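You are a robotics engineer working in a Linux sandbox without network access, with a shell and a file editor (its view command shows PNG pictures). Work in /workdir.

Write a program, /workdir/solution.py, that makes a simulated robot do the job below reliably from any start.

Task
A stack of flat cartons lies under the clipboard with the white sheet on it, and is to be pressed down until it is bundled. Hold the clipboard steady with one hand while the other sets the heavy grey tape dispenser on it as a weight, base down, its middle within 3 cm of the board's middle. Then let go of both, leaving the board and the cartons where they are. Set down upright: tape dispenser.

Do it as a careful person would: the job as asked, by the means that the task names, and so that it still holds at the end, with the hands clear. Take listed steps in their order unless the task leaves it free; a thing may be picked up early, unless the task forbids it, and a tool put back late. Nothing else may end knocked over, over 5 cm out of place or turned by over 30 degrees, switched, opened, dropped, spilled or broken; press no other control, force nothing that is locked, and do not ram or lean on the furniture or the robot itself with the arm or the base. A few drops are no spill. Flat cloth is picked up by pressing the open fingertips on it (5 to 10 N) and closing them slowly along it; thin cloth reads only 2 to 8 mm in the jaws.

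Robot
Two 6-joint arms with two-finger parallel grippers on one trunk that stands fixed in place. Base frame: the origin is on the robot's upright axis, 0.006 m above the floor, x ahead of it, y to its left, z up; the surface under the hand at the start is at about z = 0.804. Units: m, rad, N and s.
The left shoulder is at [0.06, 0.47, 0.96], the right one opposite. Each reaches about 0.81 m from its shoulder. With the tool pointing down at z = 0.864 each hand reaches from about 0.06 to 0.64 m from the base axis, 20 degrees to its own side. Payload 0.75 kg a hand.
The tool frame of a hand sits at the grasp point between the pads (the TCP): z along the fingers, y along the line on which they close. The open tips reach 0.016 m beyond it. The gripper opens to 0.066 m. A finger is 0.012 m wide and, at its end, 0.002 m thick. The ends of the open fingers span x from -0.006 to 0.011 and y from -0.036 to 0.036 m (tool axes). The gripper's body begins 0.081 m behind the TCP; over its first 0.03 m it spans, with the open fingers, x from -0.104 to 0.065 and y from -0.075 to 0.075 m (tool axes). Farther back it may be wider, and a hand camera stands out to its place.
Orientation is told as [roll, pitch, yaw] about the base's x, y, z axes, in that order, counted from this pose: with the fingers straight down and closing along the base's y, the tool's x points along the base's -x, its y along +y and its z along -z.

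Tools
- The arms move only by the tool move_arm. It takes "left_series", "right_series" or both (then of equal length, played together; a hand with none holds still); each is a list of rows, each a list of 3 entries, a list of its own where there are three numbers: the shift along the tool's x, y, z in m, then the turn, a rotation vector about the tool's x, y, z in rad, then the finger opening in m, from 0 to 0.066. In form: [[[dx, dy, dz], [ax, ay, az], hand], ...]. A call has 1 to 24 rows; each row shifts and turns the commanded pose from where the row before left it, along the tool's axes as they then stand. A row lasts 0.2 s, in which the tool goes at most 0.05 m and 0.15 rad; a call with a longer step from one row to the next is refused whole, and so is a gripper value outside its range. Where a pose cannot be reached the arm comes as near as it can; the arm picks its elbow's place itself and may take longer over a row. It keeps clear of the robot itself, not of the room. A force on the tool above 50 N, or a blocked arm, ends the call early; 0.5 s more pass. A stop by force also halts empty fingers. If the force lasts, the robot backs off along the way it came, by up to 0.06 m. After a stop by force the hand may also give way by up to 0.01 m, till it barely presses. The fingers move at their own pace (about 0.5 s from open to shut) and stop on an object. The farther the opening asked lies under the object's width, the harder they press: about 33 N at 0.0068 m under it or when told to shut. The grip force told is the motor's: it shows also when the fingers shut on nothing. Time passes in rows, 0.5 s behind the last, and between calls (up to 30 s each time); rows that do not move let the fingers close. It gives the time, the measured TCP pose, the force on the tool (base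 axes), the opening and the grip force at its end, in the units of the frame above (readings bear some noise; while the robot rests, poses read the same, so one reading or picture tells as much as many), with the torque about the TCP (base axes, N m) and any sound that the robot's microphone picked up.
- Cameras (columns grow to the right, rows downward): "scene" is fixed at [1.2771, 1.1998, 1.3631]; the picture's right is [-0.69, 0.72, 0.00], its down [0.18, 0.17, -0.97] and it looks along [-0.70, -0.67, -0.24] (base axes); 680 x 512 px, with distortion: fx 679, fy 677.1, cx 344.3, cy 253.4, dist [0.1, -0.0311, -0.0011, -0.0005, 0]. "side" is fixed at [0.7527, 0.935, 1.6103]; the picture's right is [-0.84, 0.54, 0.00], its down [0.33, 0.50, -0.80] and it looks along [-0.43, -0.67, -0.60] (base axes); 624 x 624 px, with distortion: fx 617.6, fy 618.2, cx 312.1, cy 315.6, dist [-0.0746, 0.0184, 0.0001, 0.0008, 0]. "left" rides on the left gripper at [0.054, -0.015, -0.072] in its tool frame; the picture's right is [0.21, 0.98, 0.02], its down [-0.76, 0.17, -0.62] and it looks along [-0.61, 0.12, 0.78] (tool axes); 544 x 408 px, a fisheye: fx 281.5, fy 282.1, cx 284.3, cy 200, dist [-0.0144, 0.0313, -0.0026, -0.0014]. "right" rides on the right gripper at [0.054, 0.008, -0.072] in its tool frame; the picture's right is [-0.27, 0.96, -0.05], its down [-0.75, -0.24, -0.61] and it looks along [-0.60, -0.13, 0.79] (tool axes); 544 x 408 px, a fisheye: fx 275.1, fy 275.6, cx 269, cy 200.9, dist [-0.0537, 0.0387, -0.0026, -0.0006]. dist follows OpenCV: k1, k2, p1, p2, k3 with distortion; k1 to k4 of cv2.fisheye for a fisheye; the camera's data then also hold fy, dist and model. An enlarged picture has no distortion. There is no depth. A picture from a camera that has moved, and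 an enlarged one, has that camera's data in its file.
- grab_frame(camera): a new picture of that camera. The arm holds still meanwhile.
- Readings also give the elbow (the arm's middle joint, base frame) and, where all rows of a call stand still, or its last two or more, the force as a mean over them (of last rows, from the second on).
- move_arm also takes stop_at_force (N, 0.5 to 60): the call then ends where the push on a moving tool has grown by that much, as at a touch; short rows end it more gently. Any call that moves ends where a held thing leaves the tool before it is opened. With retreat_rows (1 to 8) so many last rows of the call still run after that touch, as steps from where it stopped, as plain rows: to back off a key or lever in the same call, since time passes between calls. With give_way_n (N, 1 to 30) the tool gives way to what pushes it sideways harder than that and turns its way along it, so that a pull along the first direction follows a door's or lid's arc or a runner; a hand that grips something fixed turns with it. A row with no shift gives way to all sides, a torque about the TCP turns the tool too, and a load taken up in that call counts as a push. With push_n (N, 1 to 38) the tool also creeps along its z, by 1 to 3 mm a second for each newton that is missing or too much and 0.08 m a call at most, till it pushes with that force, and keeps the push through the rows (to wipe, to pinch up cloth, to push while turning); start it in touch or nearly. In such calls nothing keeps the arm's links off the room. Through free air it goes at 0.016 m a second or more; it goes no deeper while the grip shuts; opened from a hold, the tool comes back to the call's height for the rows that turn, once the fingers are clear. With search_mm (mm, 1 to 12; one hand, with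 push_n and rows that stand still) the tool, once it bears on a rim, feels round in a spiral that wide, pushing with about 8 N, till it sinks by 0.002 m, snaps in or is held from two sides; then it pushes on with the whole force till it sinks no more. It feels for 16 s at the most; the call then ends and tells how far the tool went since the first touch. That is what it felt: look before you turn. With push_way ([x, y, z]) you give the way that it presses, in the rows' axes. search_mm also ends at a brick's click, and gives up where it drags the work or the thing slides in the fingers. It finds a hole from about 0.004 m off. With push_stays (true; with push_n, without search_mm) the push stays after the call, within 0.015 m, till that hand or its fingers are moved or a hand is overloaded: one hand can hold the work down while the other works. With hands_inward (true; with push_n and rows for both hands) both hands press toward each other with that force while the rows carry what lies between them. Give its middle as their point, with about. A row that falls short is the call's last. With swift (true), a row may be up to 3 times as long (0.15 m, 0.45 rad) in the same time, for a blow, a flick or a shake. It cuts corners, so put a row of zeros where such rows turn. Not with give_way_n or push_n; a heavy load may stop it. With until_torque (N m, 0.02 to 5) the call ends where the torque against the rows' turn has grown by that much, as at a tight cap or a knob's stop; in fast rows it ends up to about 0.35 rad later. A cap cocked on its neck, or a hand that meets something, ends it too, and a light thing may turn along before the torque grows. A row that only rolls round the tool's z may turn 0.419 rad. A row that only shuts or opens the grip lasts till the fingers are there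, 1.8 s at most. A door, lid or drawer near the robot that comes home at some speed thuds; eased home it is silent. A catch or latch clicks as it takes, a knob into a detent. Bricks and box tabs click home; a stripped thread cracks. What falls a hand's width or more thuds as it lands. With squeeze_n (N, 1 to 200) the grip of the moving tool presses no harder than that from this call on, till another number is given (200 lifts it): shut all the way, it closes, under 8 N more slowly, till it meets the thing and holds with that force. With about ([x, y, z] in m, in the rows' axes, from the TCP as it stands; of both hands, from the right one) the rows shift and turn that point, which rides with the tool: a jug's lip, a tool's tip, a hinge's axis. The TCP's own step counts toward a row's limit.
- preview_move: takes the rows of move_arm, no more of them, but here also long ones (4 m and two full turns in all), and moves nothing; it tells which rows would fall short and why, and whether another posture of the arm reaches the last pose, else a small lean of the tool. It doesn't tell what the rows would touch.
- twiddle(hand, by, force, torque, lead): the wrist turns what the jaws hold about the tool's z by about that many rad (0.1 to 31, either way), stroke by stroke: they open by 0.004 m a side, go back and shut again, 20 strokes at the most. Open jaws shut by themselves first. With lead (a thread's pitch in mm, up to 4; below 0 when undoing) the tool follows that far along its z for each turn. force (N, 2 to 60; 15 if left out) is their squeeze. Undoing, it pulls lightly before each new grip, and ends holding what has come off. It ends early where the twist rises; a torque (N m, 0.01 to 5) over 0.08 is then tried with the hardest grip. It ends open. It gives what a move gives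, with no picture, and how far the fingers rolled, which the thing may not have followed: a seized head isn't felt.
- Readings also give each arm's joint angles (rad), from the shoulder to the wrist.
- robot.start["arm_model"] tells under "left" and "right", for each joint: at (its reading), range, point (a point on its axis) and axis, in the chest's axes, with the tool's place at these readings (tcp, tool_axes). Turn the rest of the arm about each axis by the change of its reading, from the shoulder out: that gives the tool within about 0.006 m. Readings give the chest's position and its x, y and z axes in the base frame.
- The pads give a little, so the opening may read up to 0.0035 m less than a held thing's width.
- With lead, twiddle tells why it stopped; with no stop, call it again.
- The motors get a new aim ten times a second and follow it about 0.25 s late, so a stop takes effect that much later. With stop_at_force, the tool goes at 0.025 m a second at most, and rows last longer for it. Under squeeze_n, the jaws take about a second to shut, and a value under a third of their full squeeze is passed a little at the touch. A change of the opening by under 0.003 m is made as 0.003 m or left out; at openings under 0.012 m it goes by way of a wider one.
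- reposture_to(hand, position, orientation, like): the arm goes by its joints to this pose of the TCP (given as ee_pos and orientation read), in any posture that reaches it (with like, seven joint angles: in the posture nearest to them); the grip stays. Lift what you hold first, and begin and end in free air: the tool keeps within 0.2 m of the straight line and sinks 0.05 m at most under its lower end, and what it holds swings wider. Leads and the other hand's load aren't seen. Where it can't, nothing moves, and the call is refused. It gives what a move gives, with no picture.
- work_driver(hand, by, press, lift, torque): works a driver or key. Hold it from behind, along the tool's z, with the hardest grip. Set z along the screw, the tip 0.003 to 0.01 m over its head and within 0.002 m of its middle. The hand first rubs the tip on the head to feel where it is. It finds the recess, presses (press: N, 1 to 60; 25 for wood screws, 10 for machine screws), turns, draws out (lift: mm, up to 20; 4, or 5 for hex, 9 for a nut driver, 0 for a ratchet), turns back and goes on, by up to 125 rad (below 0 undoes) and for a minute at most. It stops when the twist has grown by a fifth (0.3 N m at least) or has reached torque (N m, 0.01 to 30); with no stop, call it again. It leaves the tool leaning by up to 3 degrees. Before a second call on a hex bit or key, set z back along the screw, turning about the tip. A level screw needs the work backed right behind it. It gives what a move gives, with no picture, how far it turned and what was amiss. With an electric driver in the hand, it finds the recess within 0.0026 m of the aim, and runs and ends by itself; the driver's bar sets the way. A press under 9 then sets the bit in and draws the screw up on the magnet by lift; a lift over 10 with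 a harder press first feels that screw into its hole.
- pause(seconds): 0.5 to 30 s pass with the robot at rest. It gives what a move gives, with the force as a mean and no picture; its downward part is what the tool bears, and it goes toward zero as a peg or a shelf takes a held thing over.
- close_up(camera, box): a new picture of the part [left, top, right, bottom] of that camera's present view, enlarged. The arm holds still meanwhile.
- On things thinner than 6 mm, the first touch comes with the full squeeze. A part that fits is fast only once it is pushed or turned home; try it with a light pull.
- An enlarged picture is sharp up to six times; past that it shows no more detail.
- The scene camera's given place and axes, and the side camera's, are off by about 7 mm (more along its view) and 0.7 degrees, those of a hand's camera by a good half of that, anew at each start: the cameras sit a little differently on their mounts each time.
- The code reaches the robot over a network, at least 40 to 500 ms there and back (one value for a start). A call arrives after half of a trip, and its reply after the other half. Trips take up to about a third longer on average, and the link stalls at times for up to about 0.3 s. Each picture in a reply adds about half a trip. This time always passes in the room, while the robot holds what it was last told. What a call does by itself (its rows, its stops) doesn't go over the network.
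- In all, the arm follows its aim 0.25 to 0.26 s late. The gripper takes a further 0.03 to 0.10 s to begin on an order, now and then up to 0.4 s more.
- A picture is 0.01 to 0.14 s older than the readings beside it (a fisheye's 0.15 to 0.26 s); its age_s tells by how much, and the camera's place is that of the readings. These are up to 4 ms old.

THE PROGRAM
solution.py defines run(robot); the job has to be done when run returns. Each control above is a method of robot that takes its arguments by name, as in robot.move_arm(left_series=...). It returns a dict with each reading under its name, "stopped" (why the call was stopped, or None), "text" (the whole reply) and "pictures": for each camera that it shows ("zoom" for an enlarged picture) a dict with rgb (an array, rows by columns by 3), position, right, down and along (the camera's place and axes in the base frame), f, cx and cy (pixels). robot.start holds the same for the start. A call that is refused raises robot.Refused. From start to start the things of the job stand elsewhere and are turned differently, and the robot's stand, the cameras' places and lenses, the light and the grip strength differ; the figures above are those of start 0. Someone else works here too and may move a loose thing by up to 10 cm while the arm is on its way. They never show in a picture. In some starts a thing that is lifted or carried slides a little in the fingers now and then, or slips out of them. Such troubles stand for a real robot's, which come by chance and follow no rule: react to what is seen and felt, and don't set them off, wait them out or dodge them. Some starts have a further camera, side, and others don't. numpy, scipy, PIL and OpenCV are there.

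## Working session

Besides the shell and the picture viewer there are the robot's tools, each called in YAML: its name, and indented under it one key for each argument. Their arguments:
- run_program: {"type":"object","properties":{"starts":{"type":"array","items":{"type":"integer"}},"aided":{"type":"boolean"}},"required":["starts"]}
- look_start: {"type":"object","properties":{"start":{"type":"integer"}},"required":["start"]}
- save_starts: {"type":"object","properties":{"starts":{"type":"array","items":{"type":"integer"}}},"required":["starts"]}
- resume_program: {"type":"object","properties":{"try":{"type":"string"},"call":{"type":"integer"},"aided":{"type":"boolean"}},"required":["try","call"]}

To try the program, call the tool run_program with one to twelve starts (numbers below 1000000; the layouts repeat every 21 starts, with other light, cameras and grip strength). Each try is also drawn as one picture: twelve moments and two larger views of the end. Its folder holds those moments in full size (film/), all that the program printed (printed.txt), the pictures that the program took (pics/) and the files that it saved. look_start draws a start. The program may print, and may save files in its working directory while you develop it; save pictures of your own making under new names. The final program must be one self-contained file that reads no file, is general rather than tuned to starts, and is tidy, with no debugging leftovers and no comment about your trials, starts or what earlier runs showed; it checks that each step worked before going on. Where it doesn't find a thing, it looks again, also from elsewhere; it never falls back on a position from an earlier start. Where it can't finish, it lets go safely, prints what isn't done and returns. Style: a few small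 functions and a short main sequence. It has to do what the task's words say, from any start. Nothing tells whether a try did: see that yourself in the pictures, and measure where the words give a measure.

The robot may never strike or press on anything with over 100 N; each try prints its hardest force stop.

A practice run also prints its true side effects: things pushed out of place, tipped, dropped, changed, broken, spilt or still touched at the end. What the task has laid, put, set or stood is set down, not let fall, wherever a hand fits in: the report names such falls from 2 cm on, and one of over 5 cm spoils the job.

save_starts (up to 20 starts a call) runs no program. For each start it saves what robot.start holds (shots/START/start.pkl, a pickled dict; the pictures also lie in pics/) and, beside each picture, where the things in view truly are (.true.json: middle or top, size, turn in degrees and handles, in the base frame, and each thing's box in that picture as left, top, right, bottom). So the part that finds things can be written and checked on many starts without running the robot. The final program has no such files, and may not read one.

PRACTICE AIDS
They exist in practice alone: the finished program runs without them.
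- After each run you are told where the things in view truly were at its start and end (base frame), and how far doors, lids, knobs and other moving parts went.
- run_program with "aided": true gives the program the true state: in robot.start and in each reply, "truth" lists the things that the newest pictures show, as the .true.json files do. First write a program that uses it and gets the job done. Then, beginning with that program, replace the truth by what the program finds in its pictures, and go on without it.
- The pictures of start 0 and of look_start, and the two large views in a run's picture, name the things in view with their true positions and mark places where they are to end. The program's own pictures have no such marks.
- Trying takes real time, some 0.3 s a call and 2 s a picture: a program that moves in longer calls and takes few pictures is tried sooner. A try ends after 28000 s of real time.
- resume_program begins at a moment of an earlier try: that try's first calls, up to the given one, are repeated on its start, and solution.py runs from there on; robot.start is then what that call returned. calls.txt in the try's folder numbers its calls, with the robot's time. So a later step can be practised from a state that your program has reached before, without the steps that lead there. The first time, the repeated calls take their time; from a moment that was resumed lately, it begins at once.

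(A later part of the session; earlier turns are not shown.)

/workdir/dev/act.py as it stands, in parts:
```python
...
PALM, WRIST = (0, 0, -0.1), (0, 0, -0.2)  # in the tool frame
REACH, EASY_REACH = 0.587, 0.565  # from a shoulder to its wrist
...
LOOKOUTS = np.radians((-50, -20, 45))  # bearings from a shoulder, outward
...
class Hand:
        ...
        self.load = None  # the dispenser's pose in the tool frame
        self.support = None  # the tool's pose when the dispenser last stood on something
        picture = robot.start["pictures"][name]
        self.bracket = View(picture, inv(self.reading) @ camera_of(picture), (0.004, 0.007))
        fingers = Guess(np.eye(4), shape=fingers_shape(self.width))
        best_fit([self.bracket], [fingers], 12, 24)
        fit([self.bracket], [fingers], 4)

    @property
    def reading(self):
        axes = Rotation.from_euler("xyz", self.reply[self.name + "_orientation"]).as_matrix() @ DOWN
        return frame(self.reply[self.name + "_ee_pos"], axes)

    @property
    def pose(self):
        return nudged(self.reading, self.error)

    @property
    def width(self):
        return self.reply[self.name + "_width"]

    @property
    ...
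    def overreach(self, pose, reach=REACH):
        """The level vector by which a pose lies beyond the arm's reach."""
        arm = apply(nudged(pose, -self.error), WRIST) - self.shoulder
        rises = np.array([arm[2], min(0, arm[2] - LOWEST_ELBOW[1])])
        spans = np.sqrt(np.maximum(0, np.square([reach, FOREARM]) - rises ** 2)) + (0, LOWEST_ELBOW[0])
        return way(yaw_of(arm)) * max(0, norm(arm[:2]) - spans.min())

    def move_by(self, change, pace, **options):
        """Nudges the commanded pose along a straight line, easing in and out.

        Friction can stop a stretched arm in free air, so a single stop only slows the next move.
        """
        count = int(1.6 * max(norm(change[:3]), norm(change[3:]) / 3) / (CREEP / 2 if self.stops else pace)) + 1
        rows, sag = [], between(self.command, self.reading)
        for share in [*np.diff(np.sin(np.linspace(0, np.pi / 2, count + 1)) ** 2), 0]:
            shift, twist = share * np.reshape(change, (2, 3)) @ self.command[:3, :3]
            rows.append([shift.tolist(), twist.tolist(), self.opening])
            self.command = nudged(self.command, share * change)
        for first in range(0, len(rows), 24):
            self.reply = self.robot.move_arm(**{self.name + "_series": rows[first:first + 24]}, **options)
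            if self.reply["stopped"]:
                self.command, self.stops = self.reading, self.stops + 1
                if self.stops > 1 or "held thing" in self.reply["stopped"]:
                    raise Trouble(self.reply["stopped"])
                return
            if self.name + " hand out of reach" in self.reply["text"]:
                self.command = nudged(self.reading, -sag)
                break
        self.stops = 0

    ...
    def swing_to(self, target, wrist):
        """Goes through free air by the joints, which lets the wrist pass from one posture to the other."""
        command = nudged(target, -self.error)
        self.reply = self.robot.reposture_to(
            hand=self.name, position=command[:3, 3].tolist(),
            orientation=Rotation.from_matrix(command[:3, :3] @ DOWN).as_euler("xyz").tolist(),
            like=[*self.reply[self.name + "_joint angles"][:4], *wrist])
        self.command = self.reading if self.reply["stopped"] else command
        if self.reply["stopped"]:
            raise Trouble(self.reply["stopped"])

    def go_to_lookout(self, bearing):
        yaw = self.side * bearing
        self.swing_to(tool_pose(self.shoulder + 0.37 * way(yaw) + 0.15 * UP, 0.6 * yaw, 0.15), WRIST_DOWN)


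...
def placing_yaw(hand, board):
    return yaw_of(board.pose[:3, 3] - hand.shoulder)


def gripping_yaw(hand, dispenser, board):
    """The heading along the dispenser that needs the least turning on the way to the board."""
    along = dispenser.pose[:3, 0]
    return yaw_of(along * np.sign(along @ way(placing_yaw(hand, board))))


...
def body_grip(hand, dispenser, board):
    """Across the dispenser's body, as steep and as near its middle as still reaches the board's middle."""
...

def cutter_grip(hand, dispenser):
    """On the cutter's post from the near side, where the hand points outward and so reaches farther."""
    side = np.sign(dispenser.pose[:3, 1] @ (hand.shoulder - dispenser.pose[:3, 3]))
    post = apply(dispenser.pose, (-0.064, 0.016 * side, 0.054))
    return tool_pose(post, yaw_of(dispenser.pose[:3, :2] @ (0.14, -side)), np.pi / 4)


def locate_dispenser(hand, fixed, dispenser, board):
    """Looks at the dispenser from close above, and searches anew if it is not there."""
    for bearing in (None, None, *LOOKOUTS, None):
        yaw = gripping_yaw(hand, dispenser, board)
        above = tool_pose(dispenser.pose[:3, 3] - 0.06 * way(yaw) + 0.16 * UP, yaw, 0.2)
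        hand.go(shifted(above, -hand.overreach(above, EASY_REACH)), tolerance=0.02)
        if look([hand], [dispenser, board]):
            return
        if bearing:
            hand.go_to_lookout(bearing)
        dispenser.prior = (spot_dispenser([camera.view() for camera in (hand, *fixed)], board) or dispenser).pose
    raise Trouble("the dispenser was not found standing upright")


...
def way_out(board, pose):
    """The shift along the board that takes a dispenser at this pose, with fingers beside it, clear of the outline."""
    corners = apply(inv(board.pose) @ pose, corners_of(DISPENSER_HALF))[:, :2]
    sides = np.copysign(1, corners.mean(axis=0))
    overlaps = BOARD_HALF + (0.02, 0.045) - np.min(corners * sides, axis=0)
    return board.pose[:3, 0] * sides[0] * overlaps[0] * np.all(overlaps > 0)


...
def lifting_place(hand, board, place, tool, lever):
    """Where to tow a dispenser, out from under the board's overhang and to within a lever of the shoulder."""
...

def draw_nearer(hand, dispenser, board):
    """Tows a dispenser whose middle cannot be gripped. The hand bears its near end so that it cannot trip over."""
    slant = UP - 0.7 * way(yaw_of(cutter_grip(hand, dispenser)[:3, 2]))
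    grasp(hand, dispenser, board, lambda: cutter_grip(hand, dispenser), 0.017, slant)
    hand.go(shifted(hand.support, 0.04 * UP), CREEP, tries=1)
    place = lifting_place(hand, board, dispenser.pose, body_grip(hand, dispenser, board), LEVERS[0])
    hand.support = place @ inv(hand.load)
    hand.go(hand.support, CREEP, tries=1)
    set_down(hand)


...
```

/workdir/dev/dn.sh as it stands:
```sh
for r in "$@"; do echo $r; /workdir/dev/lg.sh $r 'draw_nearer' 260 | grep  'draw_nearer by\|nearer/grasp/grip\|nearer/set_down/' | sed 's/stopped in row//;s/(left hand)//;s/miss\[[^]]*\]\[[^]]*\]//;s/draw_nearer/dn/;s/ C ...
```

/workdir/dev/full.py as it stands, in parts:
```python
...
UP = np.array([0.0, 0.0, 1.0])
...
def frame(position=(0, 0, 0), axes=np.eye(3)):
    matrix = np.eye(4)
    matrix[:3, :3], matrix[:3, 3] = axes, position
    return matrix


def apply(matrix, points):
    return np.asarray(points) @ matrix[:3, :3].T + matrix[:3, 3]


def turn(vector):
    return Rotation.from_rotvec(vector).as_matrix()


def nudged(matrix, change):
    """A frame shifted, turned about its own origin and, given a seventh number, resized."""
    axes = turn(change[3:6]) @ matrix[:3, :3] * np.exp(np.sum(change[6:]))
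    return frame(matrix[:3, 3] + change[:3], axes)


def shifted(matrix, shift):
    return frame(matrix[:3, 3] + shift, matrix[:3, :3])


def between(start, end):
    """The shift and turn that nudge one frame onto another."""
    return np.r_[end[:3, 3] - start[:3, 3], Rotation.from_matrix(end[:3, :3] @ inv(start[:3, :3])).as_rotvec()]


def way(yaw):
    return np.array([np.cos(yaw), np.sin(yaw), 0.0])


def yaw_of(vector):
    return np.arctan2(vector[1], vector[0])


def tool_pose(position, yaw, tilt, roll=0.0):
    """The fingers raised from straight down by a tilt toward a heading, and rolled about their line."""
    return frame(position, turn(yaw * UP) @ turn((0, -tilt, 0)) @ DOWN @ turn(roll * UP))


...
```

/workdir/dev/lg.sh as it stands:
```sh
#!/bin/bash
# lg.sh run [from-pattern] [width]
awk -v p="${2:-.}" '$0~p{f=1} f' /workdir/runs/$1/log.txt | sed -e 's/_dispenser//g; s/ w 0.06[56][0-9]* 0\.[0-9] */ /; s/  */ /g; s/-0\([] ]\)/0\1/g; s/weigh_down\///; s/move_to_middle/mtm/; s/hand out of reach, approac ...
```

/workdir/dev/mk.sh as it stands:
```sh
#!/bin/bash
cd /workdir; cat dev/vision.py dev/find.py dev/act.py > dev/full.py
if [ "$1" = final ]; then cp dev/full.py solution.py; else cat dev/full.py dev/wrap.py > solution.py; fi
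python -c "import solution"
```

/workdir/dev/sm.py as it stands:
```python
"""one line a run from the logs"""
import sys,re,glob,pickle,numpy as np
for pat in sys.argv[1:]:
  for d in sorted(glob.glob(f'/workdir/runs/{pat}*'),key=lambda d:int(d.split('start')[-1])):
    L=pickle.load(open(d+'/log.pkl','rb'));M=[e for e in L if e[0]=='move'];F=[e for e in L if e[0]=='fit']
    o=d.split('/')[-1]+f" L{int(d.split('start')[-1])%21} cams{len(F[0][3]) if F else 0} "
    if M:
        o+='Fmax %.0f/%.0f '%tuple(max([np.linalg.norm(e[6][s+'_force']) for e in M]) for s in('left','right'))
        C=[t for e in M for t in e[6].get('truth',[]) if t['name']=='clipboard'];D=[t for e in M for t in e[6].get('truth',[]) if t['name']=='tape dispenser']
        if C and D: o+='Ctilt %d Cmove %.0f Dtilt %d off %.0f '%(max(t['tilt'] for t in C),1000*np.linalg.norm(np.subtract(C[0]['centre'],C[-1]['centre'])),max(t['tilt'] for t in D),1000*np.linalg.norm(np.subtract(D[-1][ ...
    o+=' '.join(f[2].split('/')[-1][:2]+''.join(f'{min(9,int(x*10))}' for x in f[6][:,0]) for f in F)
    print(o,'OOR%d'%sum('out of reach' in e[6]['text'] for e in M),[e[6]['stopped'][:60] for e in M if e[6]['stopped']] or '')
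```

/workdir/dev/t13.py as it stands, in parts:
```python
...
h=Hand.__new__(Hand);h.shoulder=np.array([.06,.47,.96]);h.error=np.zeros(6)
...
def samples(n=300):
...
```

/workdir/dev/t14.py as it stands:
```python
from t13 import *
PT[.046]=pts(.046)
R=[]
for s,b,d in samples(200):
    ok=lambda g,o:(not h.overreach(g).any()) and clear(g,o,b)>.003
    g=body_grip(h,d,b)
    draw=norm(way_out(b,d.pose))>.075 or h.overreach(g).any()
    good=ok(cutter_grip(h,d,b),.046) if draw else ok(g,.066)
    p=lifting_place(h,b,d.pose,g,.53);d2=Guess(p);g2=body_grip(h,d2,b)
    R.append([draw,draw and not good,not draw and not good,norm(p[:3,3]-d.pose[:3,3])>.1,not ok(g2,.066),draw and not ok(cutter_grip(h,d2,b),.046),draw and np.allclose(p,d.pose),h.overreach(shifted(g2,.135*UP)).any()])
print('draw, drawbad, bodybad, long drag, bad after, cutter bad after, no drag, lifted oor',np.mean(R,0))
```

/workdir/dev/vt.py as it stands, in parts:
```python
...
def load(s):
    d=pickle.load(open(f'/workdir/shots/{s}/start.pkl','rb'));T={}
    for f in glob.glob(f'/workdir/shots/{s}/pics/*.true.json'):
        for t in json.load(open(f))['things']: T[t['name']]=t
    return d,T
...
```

run_program:
  starts: [40,36,16,19]
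  aided: true

```text
start 40: the program ran to its end; ended at 216 s after 96 calls; force stops 0; side effects: none; picture: runs/024_start40/film.png
truly, at the start (base frame, m): tape dispenser middle [0.596, 0.143, 0.754], turned -107.0 degrees; clipboard middle [0.522, -0.073, 0.814], turned 177.0 degrees; puzzle box middle [0.522, -0.073, 0.753], turned 177.0 degrees; blue screen cloth middle [0.409, 0.35, 0.723], its own corners [[0.488, 0.421, 0.723], [0.342, 0.428, 0.722], [0.334, 0.283, 0.722], [0.479, 0.276, 0.722]], 100% lying open; computer mouse middle [0.525, -0.327, 0.737], turned -121.0 degrees; left mouse button middle [0.551, -0.326, 0.74], slid to -0.0 (shut 0.0, open 0.001); mouse wheel middle [0.546, -0.34, 0.741], turned to 0.0 degrees (shut 0.0, open 360.0); right mouse button middle [0.536, -0.35, 0.74], slid to -0.0 (shut 0.0, open 0.001); second binder clip lever middle [0.456, -0.446, 0.742], turned to -0.0 degrees (shut 0.0, open 38.0); binder clip middle [0.456, -0.441, 0.732], turned 3.0 degrees; red jar lid middle [0.652, -0.364, 0.813], turned 79.0 degrees; black dish middle [0.475, -0.447, 0.74], turned 177.0 degrees
truly, at the end (base frame, m): tape dispenser middle [0.526, -0.076, 0.843], turned -50.0 degrees; clipboard middle [0.523, -0.073, 0.814], turned 177.0 degrees; computer mouse middle [0.525, -0.327, 0.737], turned -121.0 degrees; right mouse button middle [0.536, -0.35, 0.74], slid to -0.0 (shut 0.0, open 0.001); left mouse button middle [0.551, -0.326, 0.74], slid to -0.0 (shut 0.0, open 0.001); mouse wheel middle [0.546, -0.34, 0.741], turned to 0.0 degrees (shut 0.0, open 360.0); puzzle box middle [0.522, -0.073, 0.753], turned 177.0 degrees; second binder clip lever middle [0.456, -0.446, 0.742], turned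 to -0.0 degrees (shut 0.0, open 38.0); binder clip middle [0.456, -0.441, 0.732], turned 3.0 degrees; black dish middle [0.475, -0.447, 0.74], turned 177.0 degrees; first binder clip lever middle [0.495, -0.447, 0.742], turned to -0.0 degrees (shut 0.0, open 38.0); binder clip middle [0.496, -0.453, 0.732], turned -175.0 degrees; red jar lid middle [0.652, -0.364, 0.813], turned 79.0 degrees; white jar middle [0.652, -0.364, 0.77], turned 79.0 degrees; keyboard esc key middle [0.218, -0.382, 0.658], slid to -0.0 (shut 0.0, open 0.003); keyboard tick key middle [0.195, -0.379, 0.656], slid to -0.0 (shut 0.0, open 0.003)
truly, parts that move: left mouse button slides from 0 (shut) to 1 (open) mm: -0 at the start, -0 to -0 on the way, -0 at the end; mouse wheel turns from 0 (shut) to 360 (open) degrees: 0 at the start, 0 to 0 on the way, 0 at the end; right mouse button slides from 0 (shut) to 1 (open) mm: -0 at the start, -0 to -0 on the way, -0 at the end; second binder clip lever turns from 0 (shut) to 38 (open) degrees: -0 at the start, -0 to -0 on the way, -0 at the end; first binder clip lever turns from 0 (shut) to 38 (open) degrees: -0 at the start, -0 to -0 on the way, -0 at the end; keyboard esc key slides from 0 (shut) to 3 (open) mm: -0 at the start, -0 to -0 on the way, -0 at the end; keyboard tick key slides from 0 (shut) to 3 (open) mm: -0 at the start, -0 to -0 on the way, -0 at the end; keyboard f one key slides from 0 (shut) to 3 (open) mm: -0 at the start, -0 to -0 on the way, -0 at the end
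Done: the dispenser stands 5 mm from the board's middle.

start 36: the program ran to its end; ended at 816 s after 321 calls; force stops 0; side effects: tape dispenser tipped; picture: runs/024_start36/film.png
truly, at the start (base frame, m): tape dispenser middle [0.551, 0.149, 0.753], turned -106.0 degrees; clipboard middle [0.525, -0.114, 0.814], turned 174.0 degrees; puzzle box middle [0.525, -0.114, 0.752], turned 174.0 degrees; left mouse button middle [0.51, -0.356, 0.738], slid to -0.0 (shut 0.0, open 0.001); computer mouse middle [0.488, -0.37, 0.735], turned -90.0 degrees; mouse wheel middle [0.514, -0.37, 0.74], turned to 0.0 degrees (shut 0.0, open 360.0); blue screen cloth middle [0.428, 0.319, 0.722], its own corners [[0.511, 0.388, 0.722], [0.363, 0.401, 0.721], [0.35, 0.255, 0.721], [0.496, 0.241, 0.721]], 100% lying open; right mouse button middle [0.511, -0.384, 0.739], slid to -0.0 (shut 0.0, open 0.001); second binder clip lever middle [0.443, -0.49, 0.741], turned to -0.0 degrees (shut 0.0, open 38.0); binder clip middle [0.443, -0.484, 0.731], turned 0.0 degrees; black dish middle [0.462, -0.491, 0.739], turned 174.0 degrees; first binder clip lever middle [0.482, -0.492, 0.741], turned to -0.0 degrees (shut 0.0, open 38.0); red jar lid middle [0.711, 0.242, 0.813], turned -116.0 degrees; top desk drawer middle [0.513, 0.045, 0.591], slid to 0.0 (shut 0.0, open 0.367)
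truly, at the end (base frame, m): tape dispenser middle [0.496, 0.17, 0.746], turned -113.0 degrees; clipboard middle [0.526, -0.113, 0.814], turned 174.0 degrees; computer mouse middle [0.488, -0.37, 0.735], turned -90.0 degrees; left mouse button middle [0.51, -0.356, 0.738], slid to -0.0 (shut 0.0, open 0.001); red jar lid middle [0.711, 0.242, 0.813], turned -116.0 degrees; playing card pack middle [0.525, -0.114, 0.795], turned 175.0 degrees; telephone flash key middle [0.672, 0.355, 0.753], slid to -0.0 (shut 0.0, open 0.002); puzzle box middle [0.525, -0.114, 0.752], turned 174.0 degrees; second binder clip lever middle [0.443, -0.49, 0.741], turned to -0.0 degrees (shut 0.0, open 38.0); telephone redial key middle [0.675, 0.386, 0.753], slid to -0.0 (shut 0.0, open 0.002); telephone hash key middle [0.698, 0.348, 0.753], slid to -0.0 (shut 0.0, open 0.002); white jar middle [0.711, 0.242, 0.769], turned -116.0 degrees; telephone number zero key middle [0.7, 0.368, 0.753], slid to -0.0 (shut 0.0, open 0.002); black dish middle [0.462, -0.491, 0.739], turned 174.0 degrees; telephone number nine key middle [0.718, 0.346, 0.753], slid to -0.0 (shut 0.0, open 0.002); blue screen cloth middle [0.428, 0.319, 0.721], its own corners [[0.511, 0.387, 0.722], [0.363, 0.401, 0.721], [0.35, 0.255, 0.721], [0.496, 0.242, 0.721]], 100% lying open
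truly, parts that move: left mouse button slides from 0 (shut) to 1 (open) mm: -0 at the start, -0 to -0 on the way, -0 at the end; mouse wheel turns from 0 (shut) to 360 (open) degrees: 0 at the start, 0 to 0 on the way, 0 at the end; right mouse button slides from 0 (shut) to 1 (open) mm: -0 at the start, -0 to -0 on the way, -0 at the end; second binder clip lever turns from 0 (shut) to 38 (open) degrees: -0 at the start, -0 to -0 on the way, -0 at the end; first binder clip lever turns from 0 (shut) to 38 (open) degrees: -0 at the start, -0 to -0 on the way, -0 at the end; top desk drawer slides from 0 (shut) to 367 (open) mm: 0 at the start, 0 to 0 on the way, 0 at the end; keyboard esc key slides from 0 (shut) to 3 (open) mm: -0 at the start, -0 to -0 on the way, -0 at the end; keyboard tick key slides from 0 (shut) to 3 (open) mm: -0 at the start, -0 to -0 on the way, -0 at the end
Starting over: the fingers did not get round the dispenser
Starting over: the fingers did not get round the dispenser
Starting over: the fingers did not get round the dispenser
Starting over: the dispenser is not where it was
Starting over: the fingers did not get round the dispenser
Starting over: the fingers did not get round the dispenser
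Starting over: the fingers did not get round the dispenser
Starting over: the dispenser is not where it was
Starting over: the fingers did not get round the dispenser
Starting over: the fingers did not get round the dispenser
The clipboard is not weighed down as asked: stopped in row 22 (left hand): the arm was blocked; the commanded pose is now the measured one

start 16: the program ran to its end; ended at 228 s after 96 calls; force stops 0; side effects: none; picture: runs/024_start16/film.png
truly, at the start (base frame, m): tape dispenser middle [0.662, 0.179, 0.825], turned -91.0 degrees; clipboard middle [0.546, -0.051, 0.891], turned 175.0 degrees; puzzle box middle [0.546, -0.051, 0.824], turned 175.0 degrees; computer mouse middle [0.455, -0.316, 0.806], turned -111.0 degrees; left mouse button middle [0.483, -0.31, 0.81], slid to -0.0 (shut 0.0, open 0.001); mouse wheel middle [0.481, -0.326, 0.811], turned to 0.0 degrees (shut 0.0, open 360.0); right mouse button middle [0.473, -0.338, 0.81], slid to -0.0 (shut 0.0, open 0.001); coiled handset cord middle [0.556, 0.55, 0.802]; blue screen cloth middle [0.435, 0.415, 0.791], its own corners [[0.524, 0.491, 0.792], [0.364, 0.503, 0.791], [0.351, 0.344, 0.791], [0.509, 0.332, 0.791]], 100% lying open; keyboard esc key middle [0.204, -0.381, 0.72], slid to -0.0 (shut 0.0, open 0.004); keyboard tick key middle [0.178, -0.378, 0.718], slid to -0.0 (shut 0.0, open 0.004)
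truly, at the end (base frame, m): tape dispenser middle [0.548, -0.051, 0.923], turned -46.0 degrees; clipboard middle [0.547, -0.051, 0.891], turned 175.0 degrees; computer mouse middle [0.455, -0.316, 0.806], turned -111.0 degrees; left mouse button middle [0.483, -0.31, 0.81], slid to -0.0 (shut 0.0, open 0.001); mouse wheel middle [0.481, -0.326, 0.811], turned to 0.0 degrees (shut 0.0, open 360.0); right mouse button middle [0.473, -0.338, 0.81], slid to -0.0 (shut 0.0, open 0.001); puzzle box middle [0.546, -0.052, 0.824], turned 175.0 degrees; black dish middle [0.484, -0.46, 0.81], turned 175.0 degrees; first binder clip lever middle [0.506, -0.461, 0.812], turned to -0.0 degrees (shut 0.0, open 38.0); binder clip middle [0.506, -0.467, 0.802], turned -177.0 degrees; keyboard esc key middle [0.204, -0.381, 0.72], slid to -0.0 (shut 0.0, open 0.004); keyboard tick key middle [0.178, -0.378, 0.718], slid to -0.0 (shut 0.0, open 0.004); keyboard f one key middle [0.199, -0.42, 0.72], slid to -0.0 (shut 0.0, open 0.004); keyboard one key middle [0.176, -0.397, 0.718], slid to -0.0 (shut 0.0, open 0.004); keyboard tab key middle [0.158, -0.38, 0.717], slid to -0.0 (shut 0.0, open 0.004); keyboard f two key middle [0.197, -0.44, 0.72], slid to -0.0 (shut 0.0, open 0.004)
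truly, parts that move: left mouse button slides from 0 (shut) to 1 (open) mm: -0 at the start, -0 to -0 on the way, -0 at the end; mouse wheel turns from 0 (shut) to 360 (open) degrees: 0 at the start, 0 to 0 on the way, 0 at the end; right mouse button slides from 0 (shut) to 1 (open) mm: -0 at the start, -0 to -0 on the way, -0 at the end; keyboard esc key slides from 0 (shut) to 4 (open) mm: -0 at the start, -0 to -0 on the way, -0 at the end; keyboard tick key slides from 0 (shut) to 4 (open) mm: -0 at the start, -0 to -0 on the way, -0 at the end; keyboard f one key slides from 0 (shut) to 4 (open) mm: -0 at the start, -0 to -0 on the way, -0 at the end; keyboard one key slides from 0 (shut) to 4 (open) mm: -0 at the start, -0 to -0 on the way, -0 at the end; keyboard f two key slides from 0 (shut) to 4 (open) mm: -0 at the start, -0 to -0 on the way, -0 at the end
Done: the dispenser stands 0 mm from the board's middle.

start 19: the program ran to its end; ended at 237 s after 105 calls; force stops 0; side effects: none; picture: runs/024_start19/film.png
truly, at the start (base frame, m): tape dispenser middle [0.596, 0.143, 0.754], turned -107.0 degrees; clipboard middle [0.522, -0.073, 0.814], turned 177.0 degrees; puzzle box middle [0.522, -0.073, 0.753], turned 177.0 degrees; computer mouse middle [0.525, -0.327, 0.737], turned -121.0 degrees; left mouse button middle [0.551, -0.326, 0.74], slid to -0.0 (shut 0.0, open 0.001); right mouse button middle [0.536, -0.35, 0.74], slid to -0.0 (shut 0.0, open 0.001); second binder clip lever middle [0.456, -0.446, 0.742], turned to -0.0 degrees (shut 0.0, open 38.0); red jar lid middle [0.652, -0.364, 0.813], turned 79.0 degrees
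truly, at the end (base frame, m): tape dispenser middle [0.526, -0.075, 0.843], turned -50.0 degrees; clipboard middle [0.522, -0.073, 0.814], turned 177.0 degrees; computer mouse middle [0.525, -0.327, 0.737], turned -121.0 degrees; right mouse button middle [0.536, -0.35, 0.74], slid to -0.0 (shut 0.0, open 0.001); left mouse button middle [0.551, -0.326, 0.74], slid to -0.0 (shut 0.0, open 0.001); mouse wheel middle [0.546, -0.34, 0.741], turned to 0.0 degrees (shut 0.0, open 360.0); puzzle box middle [0.522, -0.073, 0.753], turned 177.0 degrees; second binder clip lever middle [0.456, -0.446, 0.742], turned to -0.0 degrees (shut 0.0, open 38.0); binder clip middle [0.456, -0.441, 0.732], turned 3.0 degrees; black dish middle [0.475, -0.447, 0.74], turned 177.0 degrees; first binder clip lever middle [0.495, -0.447, 0.742], turned to -0.0 degrees (shut 0.0, open 38.0); binder clip middle [0.496, -0.453, 0.732], turned -175.0 degrees; red jar lid middle [0.652, -0.364, 0.813], turned 79.0 degrees; white jar middle [0.652, -0.364, 0.77], turned 79.0 degrees; keyboard esc key middle [0.218, -0.382, 0.658], slid to -0.0 (shut 0.0, open 0.003); keyboard tick key middle [0.195, -0.379, 0.656], slid to -0.0 (shut 0.0, open 0.003)
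truly, parts that move: left mouse button slides from 0 (shut) to 1 (open) mm: -0 at the start, -0 to -0 on the way, -0 at the end; right mouse button slides from 0 (shut) to 1 (open) mm: -0 at the start, -0 to -0 on the way, -0 at the end; second binder clip lever turns from 0 (shut) to 38 (open) degrees: -0 at the start, -0 to -0 on the way, -0 at the end; first binder clip lever turns from 0 (shut) to 38 (open) degrees: -0 at the start, -0 to -0 on the way, -0 at the end; keyboard esc key slides from 0 (shut) to 3 (open) mm: -0 at the start, -0 to -0 on the way, -0 at the end; keyboard tick key slides from 0 (shut) to 3 (open) mm: -0 at the start, -0 to -0 on the way, -0 at the end; keyboard f one key slides from 0 (shut) to 3 (open) mm: -0 at the start, -0 to -0 on the way, -0 at the end; mouse wheel turns from 0 (shut) to 360 (open) degrees: 0 at the start, 0 to 0 on the way, 0 at the end
Starting over: the dispenser is not where it was
Done: the dispenser stands 3 mm from the board's middle.
```

```bash
cd /workdir && dev/dn.sh $(ls runs | grep ^024); python dev/sm.py 024 | cut -c1-200
```

```text
024_start16
31 81s l dn/grasp/grip by [0 0 0] at [637.4 260.9 846.0] lag [-2 7 -6] F [-10 5 5] w 0.0184 33.2 T[661 177 825] y-92.0 t0
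32 84s l dn by [0 0 40] at [633.3 263.6 849.7]  lag [-6 10 -42] F [2 0 -15] w 0.0173 32.6 T[651 179 827] y-96.0 t1
35 98s l dn by [-84 23 -4] at [550.0 283.0 856.0]  lag [-5 6 -32] F [15 -9 -14] w 0.0169 33.5 T[604 215 831] y-65.0 t4
42 108s l n/dn/set_down/loosen/grip by [0 0 0] at [555.0 282.6 846.3] lag [2 2 0] F [3 -5 4] w 0.031 0.1 T[609 216 825] y-64.0 t0
024_start19
31 77s l dn/grasp/grip by [0 0 0] at [603.1 202.5 770.0] lag [0 -1 3] F [-14 9 7] w 0.0168 32.5 T[595 141 754] y-109.0 t1
32 80s l dn by [0 0 40] at [595.6 205.4 775.4]  lag [-8 1 -32] F [18 -9 -18] w 0.0156 32.7 T[583 146 758] y-113.0 t6
35 92s l dn by [-67 23 -5] at [532.1 226.1 782.7]  lag [-4 -1 -19] F [12 -7 -15] w 0.0154 33.1 T[543 164 756] y-85.0 t6
41 100s l n/dn/set_down/loosen/grip by [0 0 0] at [527.7 226.5 772.6] lag [2 -4 6] F [-4 2 5] w 0.0295 0.1 T[543 164 754] y-85.0 t0
024_start36
024_start40
31 79s l dn/grasp/grip by [0 0 0] at [604.8 199.4 773.0] lag [0 2 2] F [-11 12 8] w 0.0155 33.2 T[588 140 754] y-114.0 t0
32 82s l dn by [0 0 40] at [595.8 202.1 776.1]  lag [-9 5 -35] F [18 -10 -20] w 0.0153 32.7 T[576 142 756] y-116.0 t2
35 94s l dn by [-65 25 -3] at [533.8 224.2 785.2]  lag [-6 1 -23] F [13 -9 -15] w 0.0153 33.6 T[541 163 756] y-85.0 t1
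41 102s l n/dn/set_down/loosen/grip by [0 0 0] at [532.2 226.5 778.0] lag [-1 -2 5] F [-4 2 4] w 0.0295 0.2 
024_start16 L16 cams4 Fmax 37/19 Ctilt 1 Cmove 1 Dtilt 4 off 1 su0999 pi999 pi9 lo7 gr8 gr8 lo8 gr9 gr7 lo78 lo98 lo8 7 OOR0 
024_start19 L19 cams4 Fmax 42/17 Ctilt 1 Cmove 0 Dtilt 6 off 4 su7999 pi999 pi9 lo8 gr8 gr8 lo8 gr6 lo9 gr9 gr8 lo89 lo88 lo8 8 OOR0 
024_start36 L15 cams4 Fmax 40/19 Ctilt 0 Cmove 1 Dtilt 90 off 285 su9999 pi999 pi9 lo8 gr8 gr8 lo8 gr8 gr8 lo8 gr9 gr9 lo8 gr8 lo9 gr8 gr9 lo9 gr9 gr9 lo0 lo0 lo0 lo9 gr8 gr8 lo8 gr9 gr3 lo8 gr9 gr9 l
024_start40 L19 cams4 Fmax 39/18 Ctilt 0 Cmove 1 Dtilt 4 off 4 su9999 pi999 pi9 lo8 gr8 gr7 lo9 gr8 gr5 lo66 lo86 lo8 8 OOR0 
```

```bash
cd /workdir && dev/lg.sh 024_start36 'draw_nearer' 300 | sed 's/draw_nearer/dn/' | head -10; echo ...; dev/lg.sh 024_start36 'draw_nearer' 300 | sed 's/draw_nearer/dn/' | grep -B3 -A1 -m2 'T\[[^]]*\] y[-0-9.]* t[1-9][0-9]'; dev/lg.sh 024_start36 . 300 | tail -4; python - <<'E'
import pickle
for r in ('024_start36','024_start40'):
  for e in pickle.load(open(f'/workdir/runs/{r}/log.pkl','rb')):
    if e[0]=='move' and e[2]=='left' and e[1] in (15,16,17,20,21,22,26,27,30,35): print(r,e[1],e[6]['left_joint angles'])
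E
```

```text
20 62s l dn/grasp by [-49 19 -30] at [498.3 239.5 835.0] miss[2.8 2.0 -10.3][-2.5 -3.8 -4.8] lag [1 0 -7] F [9 -5 -5] 
 FIT 21 dn/grasp [0.86] views [-1.2 -1.6 1.4][1.1 0.5 -0.8] things [556.1 171.1 718.1]y-103.2 t0.0 s0.968 
22 65s l dn/grasp by [29 9 -21] at [506.8 243.9 840.9] miss[-19.4 -3.3 25.6][-2.0 -3.4 -5.8] lag [1 0 -7] F [-12 7 4] ['left : row 4 (row 4: joint 4 at its end (1 is at the shoulder); short by 0.007 m and 0.035 rad)'] 
23 66s l dn/grasp by [19 3 -26] at [512.1 245.8 834.2] miss[-14.1 -1.4 18.9][-1.6 -2.2 -4.8] lag [1 0 -7] F [-14 5 3] ['left : row 3 (row 3: joint 4 at its end (1 is at the shoulder); short by 0.008 m and 0.035 rad)'] 
24 68s l dn/grasp by [14 1 -19] at [524.0 248.9 822.1] miss[-2.2 1.7 6.8][-1.2 -0.3 -2.8] lag [-1 2 -1] F [-11 10 4] 
 FIT 25 dn/grasp [0.81] views [0.1 0.2 -0.1][-0.2 0.6 0.0] things [554.9 168.4 718.1]y-102.8 t0.0 s0.968 
26 71s l dn/grasp by [4 -6 -12] at [525.4 250.3 818.7] miss[-2.3 7.2 8.4][-1.3 0.5 -3.0] lag [-1 2 -1] F [-10 11 5] w 0.0449 0.0 ['left : row 3 (row 3: joint 4 at its end (1 is at the shoulder); short by 0.004 m and 0.035 rad)'] 
27 72s l dn/grasp by [6 -9 -13] at [527.7 249.0 815.5] miss[-3.3 7.2 10.2][-1.2 0.6 -2.9] lag [-1 2 -1] F [-11 10 4] w 0.0449 0.0 ['left : row 3 (row 3: joint 4 at its end (1 is at the shoulder); short by 0.005 m and 0.035 rad)'] 
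28 73s l dn/grasp by [6 -9 -15] at [530.4 247.7 811.8] miss[-3.8 7.3 11.5][-1.9 1.1 -2.1] lag [-1 2 -1] F [-13 7 3] w 0.0449 0.1 ['left : row 3 (row 3: joint 4 at its end (1 is at the shoulder); short by 0.006 m and 0.035 rad)'] 
29 74s l dn/grasp by [8 -9 -18] at [533.3 246.4 808.0] miss[-4.8 7.6 13.7][-1.9 1.2 -2.0] lag [-1 2 -1] F [-14 6 4] w 0.0449 0.0 ['left : row 3 (row 3: joint 4 at its end (1 is at the shoulder); short by 0.006 m and 0.035 rad)'] 
...
297 754s l dn/grasp by [-14 -80 -26] at [606.0 261.1 839.2] miss[79.8 23.7 23.9][-3.6 -6.5 -1.8] lag [-214 294 16] F [-12 6 8] 
 FIT 298 dn/grasp [0.98] views [-0.0 -0.4 -1.3][0.2 -0.4 0.1] things [550.4 163.9 718.1]y-107.8 t0.0 s0.968 
299 761s l dn/grasp by [-77 -21 -28] at [587.4 183.1 814.1] miss[58.0 -56.7 3.8][-6.7 0.1 -1.2] lag [-156 237 19] F [-11 4 10] w 0.0449 0.1 
300 766s l dn/grasp by [-55 55 -9] at [542.6 182.0 806.9] miss[10.1 -56.3 1.6][-6.2 2.4 3.5] lag [-146 181 21] F [15 8 3] w 0.0438 0.0 T[542 150 760] y-108.0 t20
301 769s l dn/grasp by [-7 55 -7] at [477.9 187.7 772.0] miss[-57.8 -49.1 -28.3][2.1 6.8 -1.7] lag [-204 131 -7] F [-1 3 3] w 0.0449 0.0 T[499 162 746] y-106.0 t90 C[525 -113 814] y174.0 t0
302 775s l dn/grasp by [62 47 22] at [462.5 268.9 764.7] miss[-77.0 34.0 -29.6][6.3 3.1 2.0] lag [-281 165 -37] F [12 -7 -9] w 0.0449 0.1 T[496 170 746] y-113.0 t90 C[526 -113 814] y174.0 t0
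318 810s r let_go by [-42 -42 3] at [370.7 -282.2 806.7] miss[-0.7 0.7 -5.1][0.1 0.4 0.3] lag [-2 0 -8] F [1 2 -17] 
319 811s r let_go by [1 -1 5] at [371.1 -283.0 811.4] miss[-0.3 -0.1 -0.4][-0.4 0.0 0.2] lag [-2 0 -8] F [0 0 -19] 
320 815s r let_go by [0 0 100] at [373.3 -282.0 914.5] miss[2.2 1.0 3.1][-0.0 -0.2 0.0] lag [0 1 -5] F [8 2 -17] 
321 816s r let_go/grip by [0 0 0] at [373.3 -282.0 914.6] lag [0 1 -5] F [7 2 -17] 
024_start36 15 [0.422, 0.841, 0.0, 0.86, 0.141, 1.473, -1.347]
024_start36 20 [0.471, 0.412, 0.0, 2.087, 3.06, 0.208, -2.932]
024_start36 22 [0.452, 0.412, 0.0, 2.065, 3.061, 0.19, -2.92]
024_start36 26 [0.429, 0.494, 0.0, 1.972, 3.065, 0.113, -2.894]
024_start36 27 [0.429, 0.506, 0.0, 1.96, 3.067, 0.113, -2.897]
024_start36 30 [0.429, 0.562, 0.0, 1.915, 3.079, 0.115, -2.885]
024_start36 35 [0.428, 0.52, 0.0, 1.859, 2.843, 0.009, -2.649]
024_start40 15 [0.386, 0.714, 0.0, 1.087, 0.195, 1.281, -1.587]
024_start40 20 [0.433, 0.499, 0.0, 1.833, 0.606, 0.084, -0.667]
024_start40 22 [0.461, 0.586, 0.0, 1.721, 0.173, 0.07, -0.243]
024_start40 26 [0.469, 0.663, 0.0, 1.686, -0.407, 0.065, 0.354]
024_start40 27 [0.471, 0.684, 0.0, 1.669, -0.393, 0.066, 0.333]
024_start40 30 [0.468, 0.798, 0.0, 1.564, -0.396, 0.051, 0.34]
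024_start40 35 [0.665, 0.682, 0.0, 1.778, -1.398, 0.536, 1.906]
```

```bash
cd /workdir && python -c "
from PIL import Image
im=Image.open('runs/024_start36/film.png').crop((0,0,1280,600)).point(lambda v:255*(v/255)**.6);im.save('dev/a.png')"
```

```text
(no output)
```

View /workdir/dev/a.png

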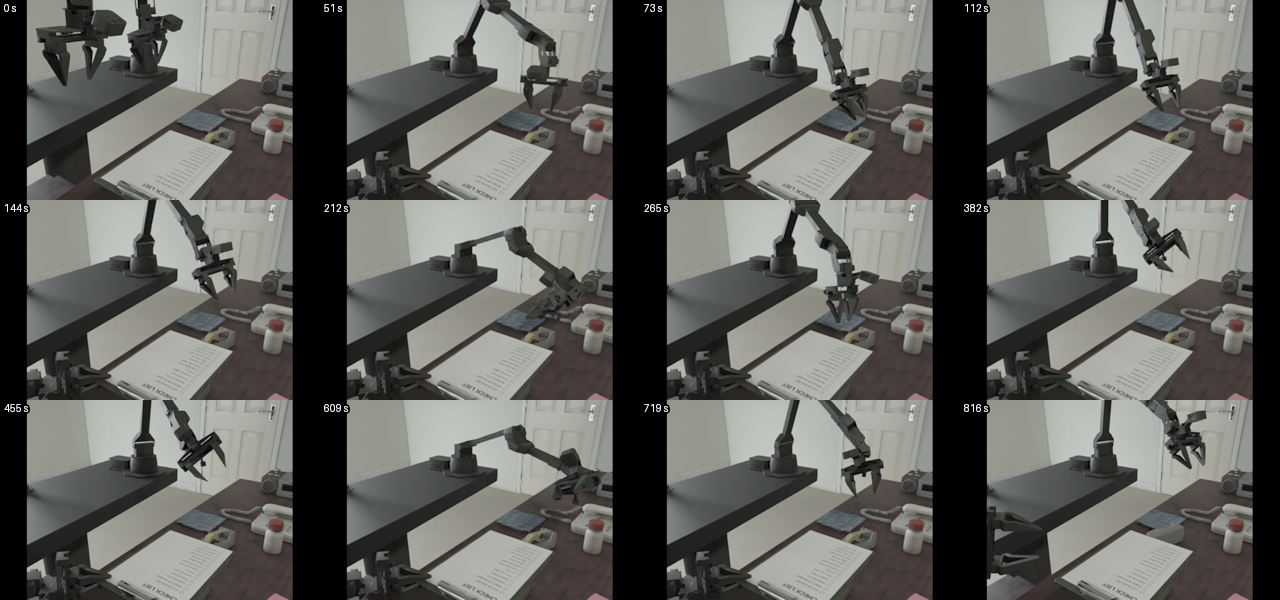

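```bash
cd /workdir && python - <<'E'
s=open('dev/act.py').read()
def rep(a,b,n=1):
    global s
    assert s.count(a)==n,a
    s=s.replace(a,b)
def cut(a,b,new):
    global s
    i=s.index(a); j=s.index(b); s=s[:i]+new+s[j:]
cut('def cutter_grip','def locate_dispenser','''def cutter_grip(hand, dispenser):
    """On the cutter's post from the near side, as steep as still reaches, since a straight wrist loses its way."""
    side = np.sign(dispenser.pose[:3, 1] @ (hand.shoulder - dispenser.pose[:3, 3]))
    tips, yaw = apply(dispenser.pose, (-0.064, 0.009 * side, 0.04)), yaw_of(dispenser.pose[:3, :2] @ (0.14, -side))
    grips = [tool_pose(tips, yaw, tilt) @ frame((-0.004, 0, -0.016)) for tilt in np.radians(range(22, 56))]
    return min(grips, key=lambda grip: norm(hand.overreach(grip, EASY_REACH)))


''')
rep('''    slant = UP - 0.7 * way(yaw_of(cutter_grip(hand, dispenser)[:3, 2]))
''','''    slant = UP - cutter_grip(hand, dispenser)[:3, 2] * (1, 1, 0)
''')
open('dev/act.py','w').write(s)
E
dev/mk.sh; cd dev; python t14.py; cat > t16.py <<'E'
from t13 import *
def wrist(p):
    a=apply(p,WRIST)-h.shoulder;r=min(norm(a),.6);out=way(yaw_of(a));el=np.arctan2(a[2],a@out)
    el-=np.arccos((r*r+.09-.306**2)/(2*r*.3));f=out*np.cos(el)+UP*np.sin(el);dn=out*np.sin(el)-UP*np.cos(el)
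    z=p[:3,2];return np.arctan2(z@np.cross(f,dn),z@dn),np.arccos(z@f)
R=[];N='look grip towend blook body liftstart liftend mid place'.split()
for s,b,d in samples(100):
    g=body_grip(h,d,b);draw=norm(way_out(b,d.pose))>.075 or h.overreach(g).any()
    p=lifting_place(h,b,d.pose,g,.53);c=cutter_grip(h,d);g2=p@inv(d.pose)@g
    goal=frame(b.pose[:3,3],turn((placing_yaw(h,b)-gripping_yaw(h,d,b))*UP)@d.pose[:3,:3])@inv(d.pose)@g
    up=shifted(g2,.13*UP)
    P=[shifted(c,.075*(UP-c[:3,2]*(1,1,0))),c,p@inv(d.pose)@c,shifted(g2 if draw else g,.075*UP),g2 if draw else g,g2,up,nudged(up,.8*between(up,shifted(goal,.035*UP))),goal]
    R.append([wrist(q) if draw or i>2 else (0,1) for i,q in enumerate(P)]+[(s,np.degrees(np.arccos(-c[2,2])))])
R=np.array(R)
for i,n in enumerate(N): print(n,'j4 max',np.percentile(abs(R[:,i,0]),[95,99,100]),'j5 min',np.percentile(R[:,i,1],[5,1,0]),np.unique(R[R[:,i,1]<.2,-1,0]))
print(np.percentile(R[:,-1,1],[80,90,95,99,100]))
E
python t16.py
```

```text
look j4 max [0.252 0.547 1.076] j5 min [0.636 0.441 0.191] [16.]
grip j4 max [0.269 0.69  1.011] j5 min [0.548 0.365 0.223] []
towend j4 max [0.705 1.032 1.556] j5 min [0.456 0.254 0.085] [ 2.  5.  9. 10.]
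blook j4 max [1.381 1.523 1.775] j5 min [0.436 0.316 0.161] [18.]
body j4 max [1.693 2.028 2.504] j5 min [0.402 0.297 0.231] []
liftstart j4 max [1.71  2.057 2.459] j5 min [0.413 0.303 0.231] []
liftend j4 max [1.234 1.349 1.524] j5 min [0.522 0.406 0.263] []
mid j4 max [1.182 1.3   1.36 ] j5 min [0.237 0.177 0.143] [ 8. 15.]
place j4 max [0. 0. 0.] j5 min [0.159 0.15  0.15 ] [ 8. 15.]
[22.   22.   29.   41.01 55.  ]Traceback (most recent call last):
  File "/workdir/dev/t14.py", line 8, in <module>
    good=ok(cutter_grip(h,d,b),.046) if draw else ok(g,.066)
            ~~~~~~~~~~~^^^^^^^
TypeError: cutter_grip() takes 2 positional arguments but 3 were given
```

```bash
cd /workdir && python - <<'E'
s=open('dev/act.py').read()
def rep(a,b,n=1):
    global s
    assert s.count(a)==n,a
    s=s.replace(a,b)
rep('''    @property
    def width(self):''','''    @property
    def joints(self):
        return self.reply[self.name + "_joint angles"]

    @property
    def width(self):''')
rep('''like=[*self.reply[self.name + "_joint angles"][:4], *wrist])''','''like=[*self.joints[:4], *wrist])''')
rep('''        count = int(1.6 *''','''        if norm(between(self.command, self.reading)[3:]) > 0.25:  # more than sag: the command was not followed
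            self.command = self.reading
        count = int(1.6 *''')
rep('''    for bearing in (None, None, *LOOKOUTS, None):
''','''    if abs(hand.joints[4]) > np.pi / 2:  # a straight move could wind the wrist on to its end stop
        hand.go_to_lookout(LOOKOUTS[1])
    for bearing in (None, None, *LOOKOUTS, None):
''')
open('dev/act.py','w').write(s)
E
dev/mk.sh; cd dev; sed -i 's/cutter_grip(h,\(d2\?\),b)/cutter_grip(h,\1)/g' t14.py t13.py; python t14.py; python - <<'E'
from full import *
import pickle,glob
for d in sorted(glob.glob('../runs/02[24]*/log.pkl')):
    print(d[8:-8],'%.2f'%max(norm(between(e[3],e[4])[3:]) for e in pickle.load(open(d,'rb')) if e[0]=='move'),end='; ')
E
```

```text
draw, drawbad, bodybad, long drag, bad after, cutter bad after, no drag, lifted oor [0.292 0.013 0.    0.078 0.    0.    0.    0.   ]
022_start24 0.06; 022_start25 0.07; 022_start28 0.08; 022_start31 0.05; 022_start37 0.09; 022_start40 0.08; 024_start16 0.08; 024_start19 0.08; 024_start36 1.31; 024_start40 0.08; 
```

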